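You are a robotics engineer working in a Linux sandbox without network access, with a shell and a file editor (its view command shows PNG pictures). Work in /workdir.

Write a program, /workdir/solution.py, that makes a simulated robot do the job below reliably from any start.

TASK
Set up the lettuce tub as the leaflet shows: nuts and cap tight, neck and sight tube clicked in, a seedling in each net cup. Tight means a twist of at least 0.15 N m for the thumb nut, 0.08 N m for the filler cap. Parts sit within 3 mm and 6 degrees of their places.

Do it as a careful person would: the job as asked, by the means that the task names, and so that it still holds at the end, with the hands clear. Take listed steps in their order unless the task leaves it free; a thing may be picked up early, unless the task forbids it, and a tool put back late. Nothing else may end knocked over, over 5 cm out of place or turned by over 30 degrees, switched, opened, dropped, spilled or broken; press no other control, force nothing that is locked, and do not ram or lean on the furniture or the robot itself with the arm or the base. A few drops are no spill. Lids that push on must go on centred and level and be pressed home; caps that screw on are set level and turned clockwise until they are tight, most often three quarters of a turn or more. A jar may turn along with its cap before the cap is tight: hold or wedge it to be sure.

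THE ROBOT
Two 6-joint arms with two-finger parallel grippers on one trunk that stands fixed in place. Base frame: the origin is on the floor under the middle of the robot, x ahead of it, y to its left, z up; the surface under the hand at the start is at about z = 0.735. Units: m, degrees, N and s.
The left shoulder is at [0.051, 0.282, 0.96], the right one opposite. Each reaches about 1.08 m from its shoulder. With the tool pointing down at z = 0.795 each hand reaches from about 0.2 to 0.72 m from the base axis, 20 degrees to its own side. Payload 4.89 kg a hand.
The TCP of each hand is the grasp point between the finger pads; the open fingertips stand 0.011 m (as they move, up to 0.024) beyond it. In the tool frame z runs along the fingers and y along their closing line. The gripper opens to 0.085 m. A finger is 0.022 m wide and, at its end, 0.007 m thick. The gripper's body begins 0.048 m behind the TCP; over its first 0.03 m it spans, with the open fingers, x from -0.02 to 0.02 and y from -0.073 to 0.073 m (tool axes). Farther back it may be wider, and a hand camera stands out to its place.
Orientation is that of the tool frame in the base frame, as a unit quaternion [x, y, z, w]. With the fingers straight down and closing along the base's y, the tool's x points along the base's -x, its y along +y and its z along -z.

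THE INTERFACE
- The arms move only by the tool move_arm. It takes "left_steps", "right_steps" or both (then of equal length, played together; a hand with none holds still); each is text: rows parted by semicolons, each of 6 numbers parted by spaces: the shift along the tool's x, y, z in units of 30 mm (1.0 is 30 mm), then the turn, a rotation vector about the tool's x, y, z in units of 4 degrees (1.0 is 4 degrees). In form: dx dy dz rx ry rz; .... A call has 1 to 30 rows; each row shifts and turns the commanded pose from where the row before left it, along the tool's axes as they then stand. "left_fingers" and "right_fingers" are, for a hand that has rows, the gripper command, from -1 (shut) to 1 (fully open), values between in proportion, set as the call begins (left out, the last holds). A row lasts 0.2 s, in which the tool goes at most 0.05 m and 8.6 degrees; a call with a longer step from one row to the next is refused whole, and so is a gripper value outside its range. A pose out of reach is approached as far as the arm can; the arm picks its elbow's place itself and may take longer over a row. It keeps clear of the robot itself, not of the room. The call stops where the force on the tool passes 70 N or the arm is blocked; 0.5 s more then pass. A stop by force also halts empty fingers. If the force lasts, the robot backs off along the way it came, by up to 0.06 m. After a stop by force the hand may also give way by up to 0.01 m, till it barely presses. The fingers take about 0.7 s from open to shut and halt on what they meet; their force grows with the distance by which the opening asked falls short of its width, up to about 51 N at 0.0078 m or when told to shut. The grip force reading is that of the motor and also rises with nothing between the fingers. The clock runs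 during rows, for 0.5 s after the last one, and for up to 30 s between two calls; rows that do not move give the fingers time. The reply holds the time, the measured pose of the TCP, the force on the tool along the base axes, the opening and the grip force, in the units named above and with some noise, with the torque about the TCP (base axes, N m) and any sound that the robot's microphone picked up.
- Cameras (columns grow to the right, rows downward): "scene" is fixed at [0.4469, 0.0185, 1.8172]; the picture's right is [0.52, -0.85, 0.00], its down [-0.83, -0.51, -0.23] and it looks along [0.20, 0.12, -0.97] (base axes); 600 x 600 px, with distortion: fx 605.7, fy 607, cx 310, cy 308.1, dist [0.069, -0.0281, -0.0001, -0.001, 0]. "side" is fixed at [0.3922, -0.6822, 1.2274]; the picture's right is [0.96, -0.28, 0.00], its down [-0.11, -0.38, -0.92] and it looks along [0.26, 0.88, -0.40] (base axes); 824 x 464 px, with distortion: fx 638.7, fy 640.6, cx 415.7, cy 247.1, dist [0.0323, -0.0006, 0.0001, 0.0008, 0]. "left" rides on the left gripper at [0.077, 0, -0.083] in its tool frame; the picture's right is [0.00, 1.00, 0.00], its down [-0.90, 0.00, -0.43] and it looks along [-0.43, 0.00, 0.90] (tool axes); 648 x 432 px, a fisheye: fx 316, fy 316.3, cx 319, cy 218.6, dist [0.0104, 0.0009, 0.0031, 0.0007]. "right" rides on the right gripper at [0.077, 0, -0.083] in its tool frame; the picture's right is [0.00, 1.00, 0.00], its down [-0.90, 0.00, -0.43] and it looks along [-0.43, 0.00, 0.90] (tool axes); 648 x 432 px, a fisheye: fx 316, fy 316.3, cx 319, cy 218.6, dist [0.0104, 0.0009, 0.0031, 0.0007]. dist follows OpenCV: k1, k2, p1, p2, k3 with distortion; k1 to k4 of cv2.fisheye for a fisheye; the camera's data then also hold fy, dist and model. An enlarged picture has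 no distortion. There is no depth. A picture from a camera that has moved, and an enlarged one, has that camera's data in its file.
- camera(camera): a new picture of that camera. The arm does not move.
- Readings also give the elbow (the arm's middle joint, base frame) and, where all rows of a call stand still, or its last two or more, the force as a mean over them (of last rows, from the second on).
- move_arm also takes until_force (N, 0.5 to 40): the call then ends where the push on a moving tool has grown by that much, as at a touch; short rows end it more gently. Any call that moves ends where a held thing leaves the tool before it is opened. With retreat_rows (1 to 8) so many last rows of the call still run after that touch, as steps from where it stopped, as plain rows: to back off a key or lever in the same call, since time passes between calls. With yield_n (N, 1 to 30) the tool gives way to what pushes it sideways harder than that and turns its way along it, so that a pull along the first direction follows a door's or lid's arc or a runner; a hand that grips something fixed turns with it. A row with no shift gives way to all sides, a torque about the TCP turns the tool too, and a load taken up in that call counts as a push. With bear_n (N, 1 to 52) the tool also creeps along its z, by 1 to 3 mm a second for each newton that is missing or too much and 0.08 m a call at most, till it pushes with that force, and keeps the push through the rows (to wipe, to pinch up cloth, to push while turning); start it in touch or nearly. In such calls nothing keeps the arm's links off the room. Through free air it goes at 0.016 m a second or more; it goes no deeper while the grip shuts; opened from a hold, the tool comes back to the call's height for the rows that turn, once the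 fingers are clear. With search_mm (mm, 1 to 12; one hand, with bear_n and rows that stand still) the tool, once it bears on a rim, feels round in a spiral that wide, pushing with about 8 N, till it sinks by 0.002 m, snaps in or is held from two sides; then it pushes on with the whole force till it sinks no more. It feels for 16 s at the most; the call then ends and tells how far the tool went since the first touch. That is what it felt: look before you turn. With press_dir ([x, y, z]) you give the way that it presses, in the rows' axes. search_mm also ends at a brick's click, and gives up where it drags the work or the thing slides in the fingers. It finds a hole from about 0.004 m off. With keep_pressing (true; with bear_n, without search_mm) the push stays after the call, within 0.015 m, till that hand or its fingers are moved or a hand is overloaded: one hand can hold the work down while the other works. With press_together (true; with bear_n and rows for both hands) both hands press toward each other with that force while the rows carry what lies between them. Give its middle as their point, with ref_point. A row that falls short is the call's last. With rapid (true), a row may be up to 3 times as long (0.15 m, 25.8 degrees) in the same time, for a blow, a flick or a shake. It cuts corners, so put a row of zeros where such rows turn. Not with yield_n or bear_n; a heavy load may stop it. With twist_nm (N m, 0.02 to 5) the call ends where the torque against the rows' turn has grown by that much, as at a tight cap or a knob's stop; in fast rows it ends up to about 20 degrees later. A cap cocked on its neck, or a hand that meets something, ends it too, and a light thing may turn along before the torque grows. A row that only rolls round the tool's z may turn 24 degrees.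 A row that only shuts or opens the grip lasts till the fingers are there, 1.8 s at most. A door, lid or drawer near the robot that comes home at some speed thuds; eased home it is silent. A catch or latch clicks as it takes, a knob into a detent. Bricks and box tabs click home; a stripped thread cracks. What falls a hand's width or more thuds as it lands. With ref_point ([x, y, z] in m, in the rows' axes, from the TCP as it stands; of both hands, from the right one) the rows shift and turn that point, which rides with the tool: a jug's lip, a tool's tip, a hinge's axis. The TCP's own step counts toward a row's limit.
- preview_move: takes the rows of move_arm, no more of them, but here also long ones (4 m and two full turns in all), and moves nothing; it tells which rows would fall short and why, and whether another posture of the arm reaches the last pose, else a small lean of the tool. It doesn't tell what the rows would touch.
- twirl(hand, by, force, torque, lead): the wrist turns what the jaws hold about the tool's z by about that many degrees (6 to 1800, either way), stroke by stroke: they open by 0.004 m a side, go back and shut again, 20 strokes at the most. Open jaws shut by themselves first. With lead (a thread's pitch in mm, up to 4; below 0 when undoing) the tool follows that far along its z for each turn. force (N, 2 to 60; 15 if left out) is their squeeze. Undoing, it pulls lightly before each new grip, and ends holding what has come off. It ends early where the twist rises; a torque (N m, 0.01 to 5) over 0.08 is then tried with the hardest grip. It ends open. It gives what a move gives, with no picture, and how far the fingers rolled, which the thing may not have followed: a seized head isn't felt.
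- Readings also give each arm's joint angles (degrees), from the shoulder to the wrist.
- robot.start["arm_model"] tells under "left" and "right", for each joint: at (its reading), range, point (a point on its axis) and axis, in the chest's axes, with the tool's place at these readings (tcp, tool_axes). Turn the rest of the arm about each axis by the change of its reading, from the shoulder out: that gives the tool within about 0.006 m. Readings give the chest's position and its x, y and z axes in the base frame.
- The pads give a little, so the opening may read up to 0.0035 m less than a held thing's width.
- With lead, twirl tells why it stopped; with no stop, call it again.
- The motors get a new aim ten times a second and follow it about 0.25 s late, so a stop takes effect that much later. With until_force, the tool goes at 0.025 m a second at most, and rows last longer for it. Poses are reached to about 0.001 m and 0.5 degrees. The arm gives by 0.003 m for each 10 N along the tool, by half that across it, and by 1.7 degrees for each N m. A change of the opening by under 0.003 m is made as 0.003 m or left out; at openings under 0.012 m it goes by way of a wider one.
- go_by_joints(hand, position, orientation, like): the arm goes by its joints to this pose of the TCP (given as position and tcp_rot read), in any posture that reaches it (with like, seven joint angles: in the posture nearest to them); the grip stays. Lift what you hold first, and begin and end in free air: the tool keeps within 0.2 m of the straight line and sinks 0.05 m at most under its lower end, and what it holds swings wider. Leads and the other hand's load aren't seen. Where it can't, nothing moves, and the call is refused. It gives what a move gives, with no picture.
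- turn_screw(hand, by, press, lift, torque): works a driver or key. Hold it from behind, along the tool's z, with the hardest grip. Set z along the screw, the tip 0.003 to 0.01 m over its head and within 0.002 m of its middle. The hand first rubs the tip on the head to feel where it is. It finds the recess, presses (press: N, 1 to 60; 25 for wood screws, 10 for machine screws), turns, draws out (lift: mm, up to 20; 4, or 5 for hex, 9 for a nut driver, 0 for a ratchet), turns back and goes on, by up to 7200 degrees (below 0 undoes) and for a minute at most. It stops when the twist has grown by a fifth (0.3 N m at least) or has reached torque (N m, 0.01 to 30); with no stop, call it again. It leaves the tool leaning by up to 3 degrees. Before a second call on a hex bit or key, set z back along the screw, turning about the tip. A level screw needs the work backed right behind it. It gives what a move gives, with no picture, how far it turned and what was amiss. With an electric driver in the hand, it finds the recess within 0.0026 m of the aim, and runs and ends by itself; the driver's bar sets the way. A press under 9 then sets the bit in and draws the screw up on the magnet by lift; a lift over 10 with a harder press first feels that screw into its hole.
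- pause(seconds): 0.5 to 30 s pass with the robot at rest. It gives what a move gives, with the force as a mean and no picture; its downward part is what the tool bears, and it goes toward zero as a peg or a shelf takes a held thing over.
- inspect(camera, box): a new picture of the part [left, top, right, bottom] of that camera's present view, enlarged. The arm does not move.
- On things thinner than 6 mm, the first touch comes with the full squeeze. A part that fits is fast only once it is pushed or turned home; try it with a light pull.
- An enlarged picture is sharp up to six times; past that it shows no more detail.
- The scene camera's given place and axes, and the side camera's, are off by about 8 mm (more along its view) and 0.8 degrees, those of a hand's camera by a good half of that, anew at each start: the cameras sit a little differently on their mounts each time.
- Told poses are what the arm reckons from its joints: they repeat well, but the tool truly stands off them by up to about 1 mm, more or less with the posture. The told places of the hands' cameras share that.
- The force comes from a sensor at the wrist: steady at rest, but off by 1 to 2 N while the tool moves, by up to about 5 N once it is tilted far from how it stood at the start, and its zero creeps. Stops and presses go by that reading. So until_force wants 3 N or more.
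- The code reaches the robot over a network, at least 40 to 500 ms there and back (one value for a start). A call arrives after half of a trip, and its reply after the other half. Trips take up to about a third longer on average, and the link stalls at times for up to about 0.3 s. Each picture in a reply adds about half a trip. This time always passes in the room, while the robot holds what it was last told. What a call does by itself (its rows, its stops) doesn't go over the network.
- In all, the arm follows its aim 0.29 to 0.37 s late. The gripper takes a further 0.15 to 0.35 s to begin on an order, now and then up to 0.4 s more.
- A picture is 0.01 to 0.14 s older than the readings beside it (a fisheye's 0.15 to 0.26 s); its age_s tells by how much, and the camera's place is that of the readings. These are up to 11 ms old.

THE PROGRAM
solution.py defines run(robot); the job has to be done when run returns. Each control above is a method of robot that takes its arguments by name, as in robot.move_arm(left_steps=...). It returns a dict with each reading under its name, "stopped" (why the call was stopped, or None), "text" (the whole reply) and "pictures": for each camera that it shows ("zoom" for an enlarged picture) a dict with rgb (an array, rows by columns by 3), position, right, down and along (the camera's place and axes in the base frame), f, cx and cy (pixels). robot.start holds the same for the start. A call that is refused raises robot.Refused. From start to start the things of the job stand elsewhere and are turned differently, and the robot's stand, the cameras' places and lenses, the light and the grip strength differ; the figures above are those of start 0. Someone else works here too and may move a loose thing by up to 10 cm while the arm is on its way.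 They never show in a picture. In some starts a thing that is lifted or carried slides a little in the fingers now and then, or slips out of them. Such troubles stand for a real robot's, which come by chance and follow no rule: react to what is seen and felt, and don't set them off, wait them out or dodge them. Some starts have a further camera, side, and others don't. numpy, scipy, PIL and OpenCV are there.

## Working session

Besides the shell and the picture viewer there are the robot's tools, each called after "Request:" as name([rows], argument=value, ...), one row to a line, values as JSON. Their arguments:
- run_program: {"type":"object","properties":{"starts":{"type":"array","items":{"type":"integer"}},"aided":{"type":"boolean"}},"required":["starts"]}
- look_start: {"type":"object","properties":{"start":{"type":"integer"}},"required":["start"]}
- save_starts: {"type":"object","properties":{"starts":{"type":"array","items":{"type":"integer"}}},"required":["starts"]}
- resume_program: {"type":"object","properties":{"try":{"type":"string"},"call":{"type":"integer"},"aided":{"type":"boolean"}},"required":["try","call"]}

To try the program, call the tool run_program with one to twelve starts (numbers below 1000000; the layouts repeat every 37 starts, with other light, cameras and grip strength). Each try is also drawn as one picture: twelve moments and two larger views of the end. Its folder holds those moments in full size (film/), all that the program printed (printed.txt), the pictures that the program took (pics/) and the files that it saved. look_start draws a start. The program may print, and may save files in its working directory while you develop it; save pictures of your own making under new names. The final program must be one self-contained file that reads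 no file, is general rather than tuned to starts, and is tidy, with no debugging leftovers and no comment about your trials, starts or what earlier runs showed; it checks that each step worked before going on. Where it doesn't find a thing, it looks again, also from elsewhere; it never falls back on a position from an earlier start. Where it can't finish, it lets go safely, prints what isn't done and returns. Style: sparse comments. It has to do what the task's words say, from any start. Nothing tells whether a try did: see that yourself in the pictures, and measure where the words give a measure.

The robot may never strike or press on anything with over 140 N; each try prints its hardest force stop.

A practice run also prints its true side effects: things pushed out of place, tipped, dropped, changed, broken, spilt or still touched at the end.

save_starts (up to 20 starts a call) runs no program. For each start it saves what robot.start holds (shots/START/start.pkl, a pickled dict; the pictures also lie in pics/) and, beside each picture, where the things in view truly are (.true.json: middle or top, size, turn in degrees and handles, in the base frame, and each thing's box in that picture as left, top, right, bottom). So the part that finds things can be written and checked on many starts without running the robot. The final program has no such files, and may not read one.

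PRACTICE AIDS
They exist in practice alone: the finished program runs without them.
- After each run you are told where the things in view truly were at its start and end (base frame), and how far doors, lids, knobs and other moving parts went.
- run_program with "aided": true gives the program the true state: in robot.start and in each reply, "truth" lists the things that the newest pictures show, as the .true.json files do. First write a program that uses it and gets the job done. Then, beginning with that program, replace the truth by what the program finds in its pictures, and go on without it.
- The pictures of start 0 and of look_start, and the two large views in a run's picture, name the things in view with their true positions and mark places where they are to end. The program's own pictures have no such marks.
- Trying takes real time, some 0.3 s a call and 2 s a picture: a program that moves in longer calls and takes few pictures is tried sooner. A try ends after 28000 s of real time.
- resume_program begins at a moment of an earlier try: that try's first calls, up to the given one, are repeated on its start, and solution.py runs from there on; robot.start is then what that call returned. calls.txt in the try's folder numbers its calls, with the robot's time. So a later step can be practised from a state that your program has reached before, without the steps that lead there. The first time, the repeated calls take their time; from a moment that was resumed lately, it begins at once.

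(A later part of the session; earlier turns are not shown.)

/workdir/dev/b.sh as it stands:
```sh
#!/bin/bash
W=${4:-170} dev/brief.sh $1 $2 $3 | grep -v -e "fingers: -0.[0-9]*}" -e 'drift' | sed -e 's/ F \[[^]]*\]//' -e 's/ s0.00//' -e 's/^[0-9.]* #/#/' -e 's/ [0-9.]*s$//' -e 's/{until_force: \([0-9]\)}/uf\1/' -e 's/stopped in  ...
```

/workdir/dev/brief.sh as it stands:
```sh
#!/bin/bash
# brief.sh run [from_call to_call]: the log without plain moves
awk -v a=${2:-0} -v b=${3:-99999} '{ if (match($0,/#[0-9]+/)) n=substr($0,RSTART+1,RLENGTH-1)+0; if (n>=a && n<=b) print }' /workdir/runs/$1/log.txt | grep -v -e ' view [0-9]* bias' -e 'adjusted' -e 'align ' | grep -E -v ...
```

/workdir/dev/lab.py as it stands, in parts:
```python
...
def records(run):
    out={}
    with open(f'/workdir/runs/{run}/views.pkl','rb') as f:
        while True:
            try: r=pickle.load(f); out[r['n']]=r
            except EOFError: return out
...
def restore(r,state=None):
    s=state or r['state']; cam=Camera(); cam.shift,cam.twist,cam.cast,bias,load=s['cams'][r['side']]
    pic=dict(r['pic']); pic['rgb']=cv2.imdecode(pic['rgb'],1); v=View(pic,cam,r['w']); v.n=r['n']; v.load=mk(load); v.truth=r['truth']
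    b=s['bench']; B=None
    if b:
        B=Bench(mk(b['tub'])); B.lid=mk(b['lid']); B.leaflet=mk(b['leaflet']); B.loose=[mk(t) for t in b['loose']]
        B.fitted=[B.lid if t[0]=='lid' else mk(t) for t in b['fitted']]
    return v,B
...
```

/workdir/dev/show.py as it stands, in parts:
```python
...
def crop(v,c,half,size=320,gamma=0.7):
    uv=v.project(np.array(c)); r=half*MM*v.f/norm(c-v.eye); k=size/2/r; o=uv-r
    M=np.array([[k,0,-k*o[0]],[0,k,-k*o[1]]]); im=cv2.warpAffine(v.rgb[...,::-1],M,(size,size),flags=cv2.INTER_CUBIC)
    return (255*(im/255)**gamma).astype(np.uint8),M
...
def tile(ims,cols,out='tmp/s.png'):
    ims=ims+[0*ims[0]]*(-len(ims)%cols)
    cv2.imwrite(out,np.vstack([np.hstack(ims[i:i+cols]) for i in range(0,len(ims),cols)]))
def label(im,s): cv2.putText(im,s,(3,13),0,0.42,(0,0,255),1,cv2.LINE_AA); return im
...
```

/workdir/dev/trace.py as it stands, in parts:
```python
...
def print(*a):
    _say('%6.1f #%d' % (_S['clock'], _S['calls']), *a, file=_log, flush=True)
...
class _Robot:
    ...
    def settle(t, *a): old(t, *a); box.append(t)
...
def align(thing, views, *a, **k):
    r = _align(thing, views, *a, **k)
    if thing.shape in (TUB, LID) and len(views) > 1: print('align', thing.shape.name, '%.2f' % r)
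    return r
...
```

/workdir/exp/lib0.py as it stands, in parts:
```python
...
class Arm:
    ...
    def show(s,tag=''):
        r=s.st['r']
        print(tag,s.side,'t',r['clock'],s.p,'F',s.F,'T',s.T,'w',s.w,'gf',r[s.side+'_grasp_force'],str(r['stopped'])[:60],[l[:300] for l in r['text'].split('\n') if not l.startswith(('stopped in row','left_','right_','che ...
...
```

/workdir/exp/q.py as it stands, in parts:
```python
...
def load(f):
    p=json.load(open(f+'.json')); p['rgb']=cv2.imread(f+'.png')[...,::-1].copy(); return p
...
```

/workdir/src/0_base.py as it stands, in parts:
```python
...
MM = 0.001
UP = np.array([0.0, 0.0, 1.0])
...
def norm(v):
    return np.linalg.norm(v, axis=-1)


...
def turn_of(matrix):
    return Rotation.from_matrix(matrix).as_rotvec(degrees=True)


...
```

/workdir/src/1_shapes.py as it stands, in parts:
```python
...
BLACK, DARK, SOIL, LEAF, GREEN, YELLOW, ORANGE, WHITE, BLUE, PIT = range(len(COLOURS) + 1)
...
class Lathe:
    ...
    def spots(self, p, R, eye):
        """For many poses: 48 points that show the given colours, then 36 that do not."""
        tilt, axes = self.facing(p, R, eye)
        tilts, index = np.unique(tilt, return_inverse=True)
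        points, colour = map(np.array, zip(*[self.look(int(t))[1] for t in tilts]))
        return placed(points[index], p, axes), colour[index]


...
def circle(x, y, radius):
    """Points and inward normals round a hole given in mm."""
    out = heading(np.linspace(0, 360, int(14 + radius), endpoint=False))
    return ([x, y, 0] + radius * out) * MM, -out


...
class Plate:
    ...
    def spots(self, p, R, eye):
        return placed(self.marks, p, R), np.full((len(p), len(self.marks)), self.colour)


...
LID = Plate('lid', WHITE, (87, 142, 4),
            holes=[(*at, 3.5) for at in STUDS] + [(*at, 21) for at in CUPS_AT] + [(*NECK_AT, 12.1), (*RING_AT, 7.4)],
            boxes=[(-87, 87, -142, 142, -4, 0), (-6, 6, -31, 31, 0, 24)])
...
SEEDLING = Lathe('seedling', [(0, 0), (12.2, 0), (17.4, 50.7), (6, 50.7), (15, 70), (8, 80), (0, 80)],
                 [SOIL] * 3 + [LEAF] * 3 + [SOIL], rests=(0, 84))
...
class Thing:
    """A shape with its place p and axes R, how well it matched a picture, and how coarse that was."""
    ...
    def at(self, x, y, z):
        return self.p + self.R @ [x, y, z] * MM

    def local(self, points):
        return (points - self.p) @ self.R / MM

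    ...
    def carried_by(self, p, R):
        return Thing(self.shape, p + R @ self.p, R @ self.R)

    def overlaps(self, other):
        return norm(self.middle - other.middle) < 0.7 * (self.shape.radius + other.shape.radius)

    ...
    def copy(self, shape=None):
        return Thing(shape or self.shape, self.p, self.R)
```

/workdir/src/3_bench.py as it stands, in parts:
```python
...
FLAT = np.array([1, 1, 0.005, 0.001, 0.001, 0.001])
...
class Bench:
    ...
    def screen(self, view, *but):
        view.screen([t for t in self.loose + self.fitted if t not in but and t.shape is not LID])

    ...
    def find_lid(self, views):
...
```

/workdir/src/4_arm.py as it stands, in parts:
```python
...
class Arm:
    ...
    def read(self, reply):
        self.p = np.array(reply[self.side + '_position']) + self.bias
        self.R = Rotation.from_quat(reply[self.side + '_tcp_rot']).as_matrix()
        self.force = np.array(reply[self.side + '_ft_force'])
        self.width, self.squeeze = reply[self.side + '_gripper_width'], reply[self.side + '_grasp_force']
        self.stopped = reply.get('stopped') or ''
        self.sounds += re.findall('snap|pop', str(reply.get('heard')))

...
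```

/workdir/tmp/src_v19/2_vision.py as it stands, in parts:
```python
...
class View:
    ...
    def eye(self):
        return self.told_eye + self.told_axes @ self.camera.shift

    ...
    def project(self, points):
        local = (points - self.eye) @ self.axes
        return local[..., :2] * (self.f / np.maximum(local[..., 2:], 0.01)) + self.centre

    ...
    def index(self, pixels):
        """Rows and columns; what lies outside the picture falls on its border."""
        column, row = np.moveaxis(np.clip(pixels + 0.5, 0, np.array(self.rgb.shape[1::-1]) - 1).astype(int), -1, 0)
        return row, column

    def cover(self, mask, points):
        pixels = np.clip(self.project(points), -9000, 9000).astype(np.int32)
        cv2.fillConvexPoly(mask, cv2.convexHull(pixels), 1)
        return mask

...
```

View /workdir/tmp/s.png

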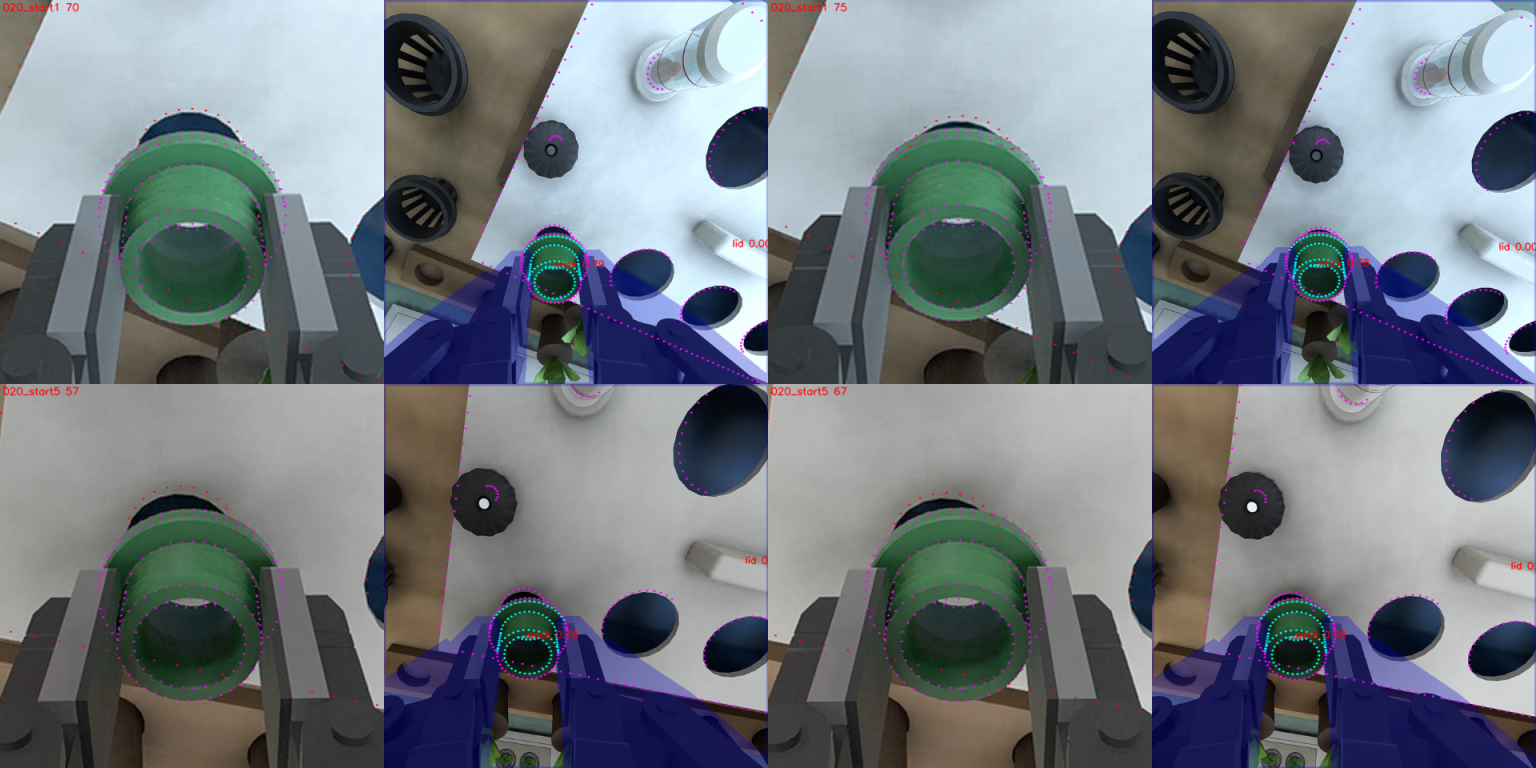

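```bash
cd /workdir && cat > dev/t_drift.py <<'E'
exec(open('dev/show.py').read().split("if __name__")[0])
import re
ims=[]
for run in sys.argv[1:]:
    R=records(run); print(run)
    for n,r in R.items():
        if not r['state']['cams'][r['side']][4] or not r['state']['bench']['lid']: continue
        v,B=restore(r)
        if not B.closed or v.load.shape is SEEDLING or v.tool_p[2]>B.tub.p[2]+0.13: continue
        held=v.load.carried_by(v.tool_p,v.tool_R); c=r['centre']; loc=B.lid.local(c)
        B.screen(v); v.cover(v.hidden,held.hull); out=[]
        for slack,reaches in ((2*FLAT,(3,2,1.2,.8,.6)),(np.array([3,3,.005,.001,.001,1]),(6,4,2.5,1.5,1,.7)),(np.array([3,3,1.5,.001,.001,1]),(6,4,2.5,1.5,1,.7))):
            s=B.lid.copy(); q=align(s,[v],slack,reaches=reaches); d=(s.at(*loc)-c)/MM
            out.append('%5.1f %5.1f %4.1f y%5.2f q%.2f'%(*d,turn_of(s.R@B.lid.R.T)[2],q))
        print('  ',n,r['side'][0],held.shape.name[-4:],' | '.join(out))
E
python3 dev/t_drift.py 020_start1 020_start5 020_start2 020_start9
```

```text
020_start1
   49 l  nut  -1.2  -0.2 -0.0 y 0.00 q0.89 |  -1.2  -0.2 -0.0 y 0.00 q0.89 |  -1.3  -0.1 -0.6 y 0.05 q1.06
   53 r  nut   0.2  -2.0 -0.0 y 0.00 q0.50 |   1.6  -1.3 -0.0 y 0.84 q0.90 |   1.5  -1.0 -0.4 y 0.77 q1.04
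   66 l tube  -0.3  -1.4 -0.0 y 0.00 q0.83 |   0.5  -1.5 -0.0 y 0.69 q1.12 |   0.7  -1.6 -0.5 y 0.68 q1.25
   70 r neck  -0.9  -0.7 -0.0 y 0.00 q0.00 |   0.3  -0.4 -0.0 y 1.17 q1.00 |   0.6  -0.3 -0.4 y 1.21 q1.06
   75 r neck   0.6   0.4 -0.0 y 0.00 q-0.08 |   2.4   0.9 -0.0 y 1.73 q1.05 |   2.5   0.9 -0.2 y 1.75 q1.09
   79 r  cap  -0.5  -0.7 -0.0 y 0.00 q-0.11 |   3.0  -0.2 -0.0 y 1.64 q0.93 |   3.0  -0.2 -0.4 y 1.63 q1.10
   83 l  cup  -2.3   0.6  0.0 y 0.00 q0.79 |  -2.5   0.6 -0.0 y 0.42 q1.19 |  -2.5   0.6 -0.2 y 0.43 q1.22
   88 l  cup  -1.3   0.4  0.0 y 0.00 q0.70 |  -1.6   1.1 -0.0 y 0.49 q1.05 |  -1.6   1.2 -0.2 y 0.48 q1.09
   107 l  cup  -0.8  -0.0 -0.0 y 0.00 q0.43 |  -0.6   0.2 -0.0 y 0.47 q1.06 |  -0.6   0.1 -0.1 y 0.47 q1.07
   112 r  cup  -3.0  -2.6 -0.0 y 0.00 q0.36 |  -3.2  -2.4 -0.0 y 1.03 q0.90 |  -2.9  -2.2 -0.7 y 1.14 q1.22
   117 l  cup  -1.3  -1.2 -0.0 y 0.00 q0.93 |  -1.5  -1.3 -0.0 y 0.73 q1.11 |  -1.4  -1.2 -0.3 y 0.77 q1.14
   150 r  cup  -0.5  -2.0 -0.0 y-0.00 q0.59 |  -0.6  -1.5 -0.0 y 1.06 q0.75 |  -0.2  -1.9 -1.3 y 0.99 q1.30
020_start5
   33 l  nut  -1.3   0.2 -0.0 y-0.00 q0.81 |  -1.3   0.2 -0.0 y-0.02 q0.83 |  -1.3   0.2 -0.8 y 0.01 q1.18
   41 r  nut  -0.6  -2.7  0.0 y 0.00 q0.25 |   0.6  -2.2 -0.0 y 0.77 q0.98 |   0.6  -2.1 -0.1 y 0.75 q0.98
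   53 r tube  -1.3  -3.1 -0.0 y 0.00 q0.78 |  -0.1  -3.2 -0.0 y 0.66 q1.15 |  -0.0  -3.1 -0.3 y 0.65 q1.20
   57 r neck  -2.0  -3.3 -0.0 y 0.00 q0.21 |   0.2  -3.0 -0.0 y 0.95 q0.66 |   0.6  -2.8 -0.8 y 0.97 q1.13
   62 r neck  -0.4  -3.3 -0.0 y 0.00 q0.28 |   1.2  -3.0 -0.0 y 0.67 q0.62 |   1.7  -2.8 -0.9 y 0.72 q1.09
   67 r neck  -0.3  -3.5 -0.0 y 0.00 q0.29 |   1.5  -3.4 -0.0 y 0.74 q0.91 |   1.8  -3.3 -0.5 y 0.81 q1.09
   74 r  cap  -1.8  -3.8 -0.0 y 0.00 q0.22 |   0.9  -3.6 -0.0 y 1.02 q0.80 |   1.0  -3.5 -0.6 y 0.97 q1.16
   78 r  cup  -2.2  -5.1 -0.0 y 0.00 q0.50 |  -2.5  -4.4 -0.0 y 0.61 q0.74 |  -2.1  -4.1 -0.8 y 0.47 q1.25
   83 r  cup  -2.0  -5.0 -0.0 y 0.00 q0.53 |  -2.0  -4.3 -0.0 y 0.41 q0.73 |  -1.8  -4.0 -0.8 y 0.40 q1.21
   88 r  cup  -2.5  -3.8 -0.0 y 0.00 q0.40 |  -2.0  -3.5 -0.0 y 0.51 q0.92 |  -1.7  -3.8 -0.7 y 0.45 q1.26
   93 r  cup  -1.8  -4.3 -0.0 y 0.00 q0.72 |  -2.1  -4.3 -0.0 y 0.41 q1.16 |  -2.1  -4.3 -0.5 y 0.44 q1.27
   105 r  cup  -2.4  -4.0 -0.0 y 0.00 q0.67 |  -2.6  -4.3 -0.0 y 0.56 q0.76 |  -2.0  -4.0 -0.8 y 0.41 q1.28
   113 r  cup  -1.8  -4.2 -0.0 y 0.00 q0.71 |  -2.0  -4.1 -0.0 y 0.44 q0.85 |  -1.5  -4.4 -0.9 y 0.28 q1.32
020_start2
   33 l  nut  -0.4   0.2 -0.0 y 0.00 q1.11 |  -0.4   0.2 -0.0 y 0.02 q1.12 |  -0.4   0.2 -0.1 y 0.03 q1.12
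   37 l  nut   0.5   0.3 -0.0 y 0.00 q1.00 |   0.7   0.4 -0.0 y 0.20 q1.15 |   0.7   0.4 -0.1 y 0.20 q1.17
   44 r tube   0.8   1.7  0.0 y 0.00 q1.15 |   1.1   1.6  0.0 y 0.15 q1.20 |   1.0   1.6  0.2 y 0.18 q1.24
   48 r neck   2.3   2.3  0.0 y 0.00 q0.48 |   3.1   2.4  0.0 y 0.67 q1.20 |   3.1   2.4  0.2 y 0.69 q1.24
   52 r  cap   2.3   1.2  0.0 y 0.00 q0.42 |   3.2   2.3  0.0 y 0.77 q1.17 |   3.2   2.3  0.1 y 0.78 q1.17
   56 l  cup   0.7  -0.2 -0.0 y 0.00 q1.10 |   0.6  -0.1 -0.0 y 0.06 q1.11 |   0.8  -0.1 -0.5 y 0.09 q1.31
   61 l  cup   0.9   0.1 -0.0 y 0.00 q1.08 |   0.8   0.2 -0.0 y 0.13 q1.13 |   0.8   0.4 -0.3 y 0.16 q1.21
   66 l  cup   1.2  -0.3 -0.0 y 0.00 q0.89 |   1.4  -0.2 -0.0 y 0.17 q0.95 |   1.4  -0.4 -0.6 y 0.10 q1.25
   71 l  cup   0.7  -1.1 -0.0 y 0.00 q1.23 |   0.7  -1.1 -0.0 y 0.06 q1.23 |   0.9  -1.1 -0.4 y 0.07 q1.33
   76 r  cup   1.4   0.0 -0.0 y 0.00 q1.05 |   1.3  -0.0 -0.0 y 0.54 q1.25 |   1.5   0.0 -0.2 y 0.47 q1.28
   165 l  cup   1.8  -0.9 -0.0 y 0.00 q1.18 |   1.8  -0.9 -0.0 y 0.18 q1.15 |   1.9  -0.9 -0.1 y 0.18 q1.16
020_start9
   33 l  nut   0.3   0.3 -0.0 y 0.00 q1.08 |   0.3   0.3 -0.0 y 0.01 q1.08 |   0.3   0.3 -0.0 y 0.02 q1.09
   37 l  nut   0.3   0.3 -0.0 y 0.00 q0.79 |   0.7   0.5 -0.0 y 0.33 q1.09 |   0.7   0.5 -0.3 y 0.32 q1.14
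   47 l tube  -0.4  -0.3 -0.0 y 0.00 q0.81 |   0.1  -0.3 -0.0 y 0.54 q1.06 |   0.7  -0.4 -0.7 y 0.70 q1.24
   54 l neck   0.8   1.9 -0.0 y 0.00 q0.29 |   1.9   2.1 -0.0 y 1.05 q1.03 |   2.2   2.0 -0.6 y 1.12 q1.30
   61 l  cap   0.6  -0.1 -0.0 y 0.00 q0.28 |   1.8   1.8 -0.0 y 1.02 q1.01 |   2.0   1.7 -0.6 y 1.09 q1.27
   65 l  cup  -1.6   0.5 -0.0 y 0.00 q0.67 |  -1.9   0.5 -0.0 y 0.44 q1.09 |  -1.7   0.6 -0.5 y 0.52 q1.29
   70 l  cup  -0.9   0.0 -0.0 y 0.00 q0.52 |  -1.2   0.7 -0.0 y 0.50 q0.77 |  -1.1   0.9 -0.8 y 0.53 q1.17
   75 l  cup  -1.2   0.0 -0.0 y 0.00 q0.37 |  -0.9   0.4 -0.0 y 0.60 q1.02 |  -0.8   0.3 -0.5 y 0.60 q1.24
   94 l  cup  -1.7  -0.5 -0.0 y 0.00 q0.84 |  -1.8  -0.6 -0.0 y 0.45 q1.01 |  -1.6  -0.5 -0.5 y 0.50 q1.19
   99 r  cup  -0.6  -1.4  0.0 y 0.00 q0.30 |  -0.8  -1.5  0.0 y 0.90 q0.57 |  -1.3  -1.9  1.1 y 0.52 q1.14
   104 l  cup  -0.7   0.0 -0.0 y 0.00 q0.89 |  -0.7   0.0 -0.0 y 0.51 q1.12 |  -0.5  -0.1 -0.6 y 0.48 q1.21
```

```bash
cd /workdir && cat > dev/t_lid.py <<'E'
exec(open('dev/show.py').read().split("if __name__")[0])
_loc=locate
def locate(shape,c,d,y,views):
    t=_loc(shape,c,d,y,views); print('     centre',B.tub.local(c).round(),'->',B.tub.local(t.p).round(),turn_of(t.R).round(),'%.2f'%t.score,end=' '); return t
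_al=align
def align(t,*a,**k):
    q=_al(t,*a,**k)
    if t.shape is LID: print('q %.2f'%q,B.tub.local(t.p).round(1),turn_of(t.R).round(1))
    return q
for run in sys.argv[1:]:
    R=records(run); st=R[21]['state']; print(run)
    V=[restore(R[n],st)[0] for n in (7,8,9)]; B=restore(R[21],st)[1]
    B.find_lid(V)
    if run=='020_start1':
        for n in (24,8,9): B.find_lid([restore(R[n],st)[0]])
E
python3 dev/t_lid.py 020_start{1,2,3,5,8,9,10} 019_start{0,1,6,7,11}; grep -h 'align lid' runs/0{18,19,20}*/log.txt | awk '{print $NF}' | sort -n | tr '\n' ' '
```

```text
020_start1
     centre [  1. 272. -55.] -> [ 41. 280. -55.] [-0. -0. 91.] 0.74 q 0.17 [ 41.7 280.1 -52.8] [-1.3 -0.4 89.5]
     centre [-21. 282. -55.] -> [-26. 280. -55.] [-0. -0. 90.] 0.61 q 0.56 [-19.4 277.4 -52.6] [ 0.1  0.3 89.3]
     centre [ 21. 271. -55.] -> [ 47. 277. -55.] [-0.  0. 90.] 0.84 q 1.10 [ 43.4 281.9 -53.6] [-0.2  0.1 89.3]
     centre [ -3. 277. -55.] -> [ 38. 282. -55.] [ 0.  0. 90.] 0.97 q 0.96 [ 41. 280. -53.] [ 0.6  0.3 89.4]
020_start2
     centre [ -1. 271. -55.] -> [ 44. 282. -55.] [-0.  0. 90.] 0.75 q 0.44 [ 42.8 280.1 -53.5] [-0.7 -0.1 89.7]
020_start3
     centre [  3. 273. -55.] -> [ 42. 282. -55.] [-0. -0. 90.] 0.84 q 0.65 [ 44.5 280.5 -53.2] [-0.4 -0.  89.8]
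020_start5
     centre [ -4. 272. -55.] -> [ 44. 280. -55.] [-0. -0. 90.] 0.77 q 0.39 [ 42.8 279.6 -54.5] [-1.   0.3 89.6]
020_start8
     centre [  3. 274. -55.] -> [ 41. 282. -55.] [-0.  0. 90.] 0.78 q 0.53 [ 43.8 280.8 -54. ] [-0.5  0.4 89.6]
020_start9
     centre [  3. 273. -55.] -> [ 47. 283. -55.] [ 0.  0. 90.] 0.80 q 0.74 [ 45.1 279.8 -54. ] [-0.1  0.2 89.9]
020_start10
     centre [  3. 272. -55.] -> [ 40. 282. -55.] [-0. -0. 90.] 0.82 q 0.82 [ 44.4 279.9 -53.8] [-0.3  0.3 89.9]
019_start0
     centre [  2. 273. -55.] -> [ 42. 280. -55.] [-0.  0. 90.] 0.85 q 0.39 [ 43.5 280.  -53. ] [-0.6 -0.4 89.7]
019_start1
     centre [  0. 272. -55.] -> [ 41. 280. -55.] [ 0. -0. 90.] 0.74 q 0.09 [ 41.4 280.2 -53. ] [-1.7 -0.3 89.4]
019_start6
     centre [  0. 273. -55.] -> [ 46. 281. -55.] [-0. -0. 90.] 0.79 q 0.70 [ 44.4 280.4 -53.9] [-0.3  0.2 89.8]
019_start7
     centre [  3. 273. -55.] -> [ 47. 283. -55.] [ 0. -0. 91.] 0.88 q 0.27 [ 47.4 280.7 -52.8] [-0.  -0.2 90.4]
019_start11
     centre [ -2. 272. -55.] -> [ 44. 282. -55.] [-0. -0. 91.] 0.76 q 0.75 [ 44.1 280.2 -54.2] [-0.4  0.2 89.9]
0.06 0.09 0.14 0.16 0.18 0.21 0.21 0.24 0.24 0.25 0.27 0.28 0.32 0.36 0.37 0.39 0.40 0.42 0.43 0.44 0.44 0.52 0.53 0.56 0.57 0.57 0.57 0.59 0.62 0.62 0.62 0.62 0.65 0.65 0.69 0.69 0.70 0.73 0.74 0.75 0.75 0.75 0.76 0.76 0.77 0.78 0.81 0.82 0.82 0.85 0.85 0.87 0.90 0.97 0.97 0.98 1.03 1.05 
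```

```bash
cd /workdir && cat > dev/t_lid2.py <<'E'
exec(open('dev/show.py').read().split("if __name__")[0])
import re
for run in sys.argv[1:]:
    R=records(run)
    ns=[n for n,r in R.items() if r['state']['bench'] and r['state']['bench']['lid'] and len(r['state']['bench']['fitted'])==1 and norm(r['state']['bench']['lid'][1]-r['state']['bench']['tub'][1])<0.02][:2]
    V=[restore(R[n])[0] for n in ns]; B=restore(R[ns[0]])[1]; out=[]
    for reaches in ((3,2,1.2,.8,.6),(6,4,2.5,1.5)):
        t=B.lid.copy(); q=align(t,V,np.array([3,3,3,1,1,1]),reaches=reaches); out.append('q%.2f %s %s'%(q,B.tub.local(t.p).round(1),turn_of(t.R@B.tub.R.T).round(1)))
    print(run,ns,*out)
E
python3 dev/t_lid2.py 020_start{1,2,3,5,8,9,10} 019_start{0,1,6,7,11}; dev/b.sh 020_start3 195 275 190 | grep -v 'plan .* 1 ->'
```

```text
020_start1 [34, 35] q0.55 [0.4 0.8 7. ] [ 0.   0.6 -0.7] q0.82 [0.4 0.8 6.9] [ 0.1  0.5 -0.7]
020_start2 [28, 29] q0.77 [-0.2  0.8  6.4] [-0.   0.1 -0.5] q1.01 [-0.1  0.8  6.5] [-0.   0.2 -0.5]
020_start3 [28, 29] q0.67 [1.  0.3 7.5] [-0.1  0.6 -0.1] q0.92 [0.9 0.4 7.4] [-0.1  0.5 -0.1]
020_start5 [28, 29] q0.99 [0.8 0.3 5.7] [ 0.  -0.2 -0.1] q1.18 [0.9 0.4 5.7] [ 0.  -0.1 -0.1]
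020_start8 [31, 32] q0.51 [0.3 0.9 7.3] [-0.1  1.  -0.4] q0.76 [0.3 0.9 7.2] [-0.2  0.6 -0.3]
020_start9 [28, 29] q0.64 [ 0.4 -2.4  6.9] [-0.1  0.9 -1.1] q0.88 [ 0.4 -2.4  6.8] [-0.1  0.7 -1.1]
020_start10 [28, 29] q0.80 [0.2 0.5 6.4] [ 0.   0.4 -0.2] q1.04 [0.1 0.5 6.4] [-0.   0.4 -0.2]
019_start0 [28, 29] q0.68 [-0.2  0.3  6.9] [ 0.   0.6 -0.1] q0.91 [-0.2  0.4  6.8] [-0.   0.3 -0.1]
019_start1 [29, 30] q0.60 [ 1.  -0.1  6.8] [0.1 0.3 0.1] q0.85 [1.1 0.  6.9] [0.1 0.4 0.1]
019_start6 [35, 36] q0.58 [ 0.6 -0.3  7.5] [-0.   0.5 -0.1] q0.86 [ 0.5 -0.1  7.5] [-0.1  0.5 -0.1]
019_start7 [29, 30] q0.58 [0.4 0.4 6.7] [-0.2  0.3  0.6] q0.85 [0.4 0.2 6.7] [-0.2  0.3  0.6]
019_start11 [28, 29] q0.56 [0.2 1.5 6.3] [-0.1  0.4 -0.2] q0.87 [0.1 1.4 6.3] [-0.2  0.3 -0.2]
#195 examine neck@[ 253.1 -378. -71.7] t39 s0.90 -> neck@[ 235. -380.3 -59.2] t105 s0.81 [48, 49]
#195 plan neck@[ 235. -380.3 -59.2] t105 s0.81 0 -> right lean -90 width 26 open 39 cost 6.3 neck@[-199.2 -49.8 -58.4] t110
#197 confirm neck@[ 234.7 -380.9 -61.1] t104 s0.88 [-0.26 -0.52 -1.73] shows 1.00
#200 move r 1 {fingers: -1.0} [ 262.1 -388.1 -47.2] w26.9 g39.7 
#203 move r 14 uf3 [-212.9 -74.2 -47.2] w26.9 g40.2 TOUCH r12
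#209 examine neck@[-199.2 -49.8 -58.4] t110 s1.00 -> neck@[-201.6 -44.2 -58.7] t107 s0.96 [51, 52]
#209 plan neck@[-201.6 -44.2 -58.7] t107 s0.96 0 -> left lean -45 width 26 open 39 cost 6.6 neck@[-205. 120. -79.] t0
#212 confirm neck@[-199.8 -44.8 -65.1] t102 s0.88 [ 1.57 -0.79 -5.27] shows 1.00
#212 Trying again: the filler neck is no longer where it was.
#220 examine neck@[-199.7 -44.3 -59. ] t107 s0.90 -> neck@[-199.7 -44.3 -59. ] t107 s0.90 [55, 56]
#220 plan neck@[-199.7 -44.3 -59. ] t107 s0.90 0 -> left lean -45 width 26 open 39 cost 6.3 neck@[-205. 120. -79.] t0
#222 confirm neck@[-199.7 -45.2 -63.6] t102 s0.86 [-0.26 -1.07 -3.44] shows 1.00
#230 move l 1 {fingers: -1.0} [-218.5 -82. -56.2] w25.8 g39.8 
#233 move l 15 uf3 [-211.8 107.2 -39.3] w25.8 g39.5 TOUCH r11
#239 examine neck@[-205. 120. -79.] t0 s1.00 -> neck@[-204.7 119.9 -79. ] t0 s0.92 [58, 59]
#239 plan neck@[-204.7 119.9 -79. ] t0 s0.92 0 -> left lean 0 width 26 open 39 cost 1.4 neck@[ 52.5 -99.9 -1.5] t0
#241 confirm neck@[-204.5 120.3 -79. ] t0 s0.96 [ 0.28 0.4 -0. ] shows 1.00
#246 move l 1 {fingers: -1.0} [-204.7 119.8 -40.9] w0.0 g32.3 
#246 Trying again: the grip missed the filler neck.
#254 examine neck@[-204.6 34.3 -79. ] t0 s0.77 -> neck@[-204.4 34.5 -79. ] t0 s0.96 [62, 63]
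#254 plan neck@[-204.4 34.5 -79. ] t0 s0.96 0 -> left lean 0 width 26 open 39 cost 1.3 neck@[ 52.5 -99.9 -1.5] t0
#256 confirm neck@[-204.2 34.6 -79. ] t0 s0.95 [ 0.17 0.06 -0. ] shows 1.00
#261 move l 1 {fingers: -1.0} [-203.7 34.5 -41.2] w26.5 g40.0 
#264 load neck@[ 52.5 -99.9 19.4] t1 s0.76 [-0.22 0.27 -0.28] [-0.07 1.12 -0.04] shows 0.79 view 65
#267 move l 11 uf4 [ 52.7 -98.1 37.4] w26.5 g39.6 TOUCH r11
#268 move l 8 {bear_n: 50} [ 53.7 -98.5 32.5] w25.5 g39.8 HEARD snap
#274 examine cap@[-107.7 -379.2 -70. ] t0 s0.99 -> cap@[-107.7 -379.2 -70. ] t0 s0.99 [66, 67]
#274 plan cap@[-107.7 -379.2 -70. ] t0 s0.99 0 -> left lean 0 width 35 open 48 cost 1.5 cap@[ 52.5 -99.9 12.8] t0
#275 move l 7 {fingers: 0.12} [-107.8 -379.1 11.9] w48.3 g0.0 
```

```bash
cd /workdir && cat > dev/t_tmp.py <<'E'
exec(open('dev/show.py').read().split("if __name__")[0])
R=records('020_start1'); ims=[]
for n in (174,175,190,191,212,213,152,153):
    r=R[n]; v,B=restore(r)
    T=min([t for t in r['truth'] if 'seedl' in t['name']],key=lambda t:norm(np.array(t['centre'])-r['centre']))
    t=Thing(SEEDLING,np.array(T['centre'])-0.042*UP,np.eye(3)); B.screen(v,*[u for u in B.loose if u.overlaps(t)]); settle(t,[v],1.5*FLAT)
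    pts,col=SEEDLING.spots(t.p[None],t.R[None],v.eye); idx=v.index(v.project(pts[0])); ev=v.evidence[(col[0],*idx)]/255; hid=v.hidden[idx]>0; c=col[0]
    print(n,'score %.2f'%t.score,'soil',(c[:48]==SOIL).sum(),'%.2f'%ev[:48][c[:48]==SOIL].mean(),'leaf %.2f'%ev[:48][c[:48]==LEAF].mean(),'outer %.2f'%ev[48:].mean(),'hidden',hid[:48].sum(),hid[48:].sum())
    im,M=crop(v,t.middle,40,320)
    for p,e,k in zip(v.project(pts[0]),ev,range(84)): cv2.circle(im,tuple(np.round(M@[*p,1]).astype(int)),2,(0,0,255) if (e<.5)==(k<48) else (255,255,0),-1)
    ims.append(label(im,str(n)))
tile(ims,4)
E
python3 dev/t_tmp.py
```

```text
174 score 0.63 soil 20 0.93 leaf 0.93 outer 0.43 hidden 0 0
175 score 0.52 soil 22 0.82 leaf 0.88 outer 0.48 hidden 0 0
190 score 0.58 soil 22 0.85 leaf 0.88 outer 0.41 hidden 0 0
191 score 0.65 soil 20 0.90 leaf 0.93 outer 0.38 hidden 0 0
212 score 0.61 soil 20 0.93 leaf 0.93 outer 0.46 hidden 0 0
213 score 0.58 soil 22 0.83 leaf 0.87 outer 0.38 hidden 0 0
152 score 0.87 soil 22 0.77 leaf 0.96 outer 0.01 hidden 0 0
153 score 0.89 soil 22 0.91 leaf 0.88 outer 0.01 hidden 0 0
```

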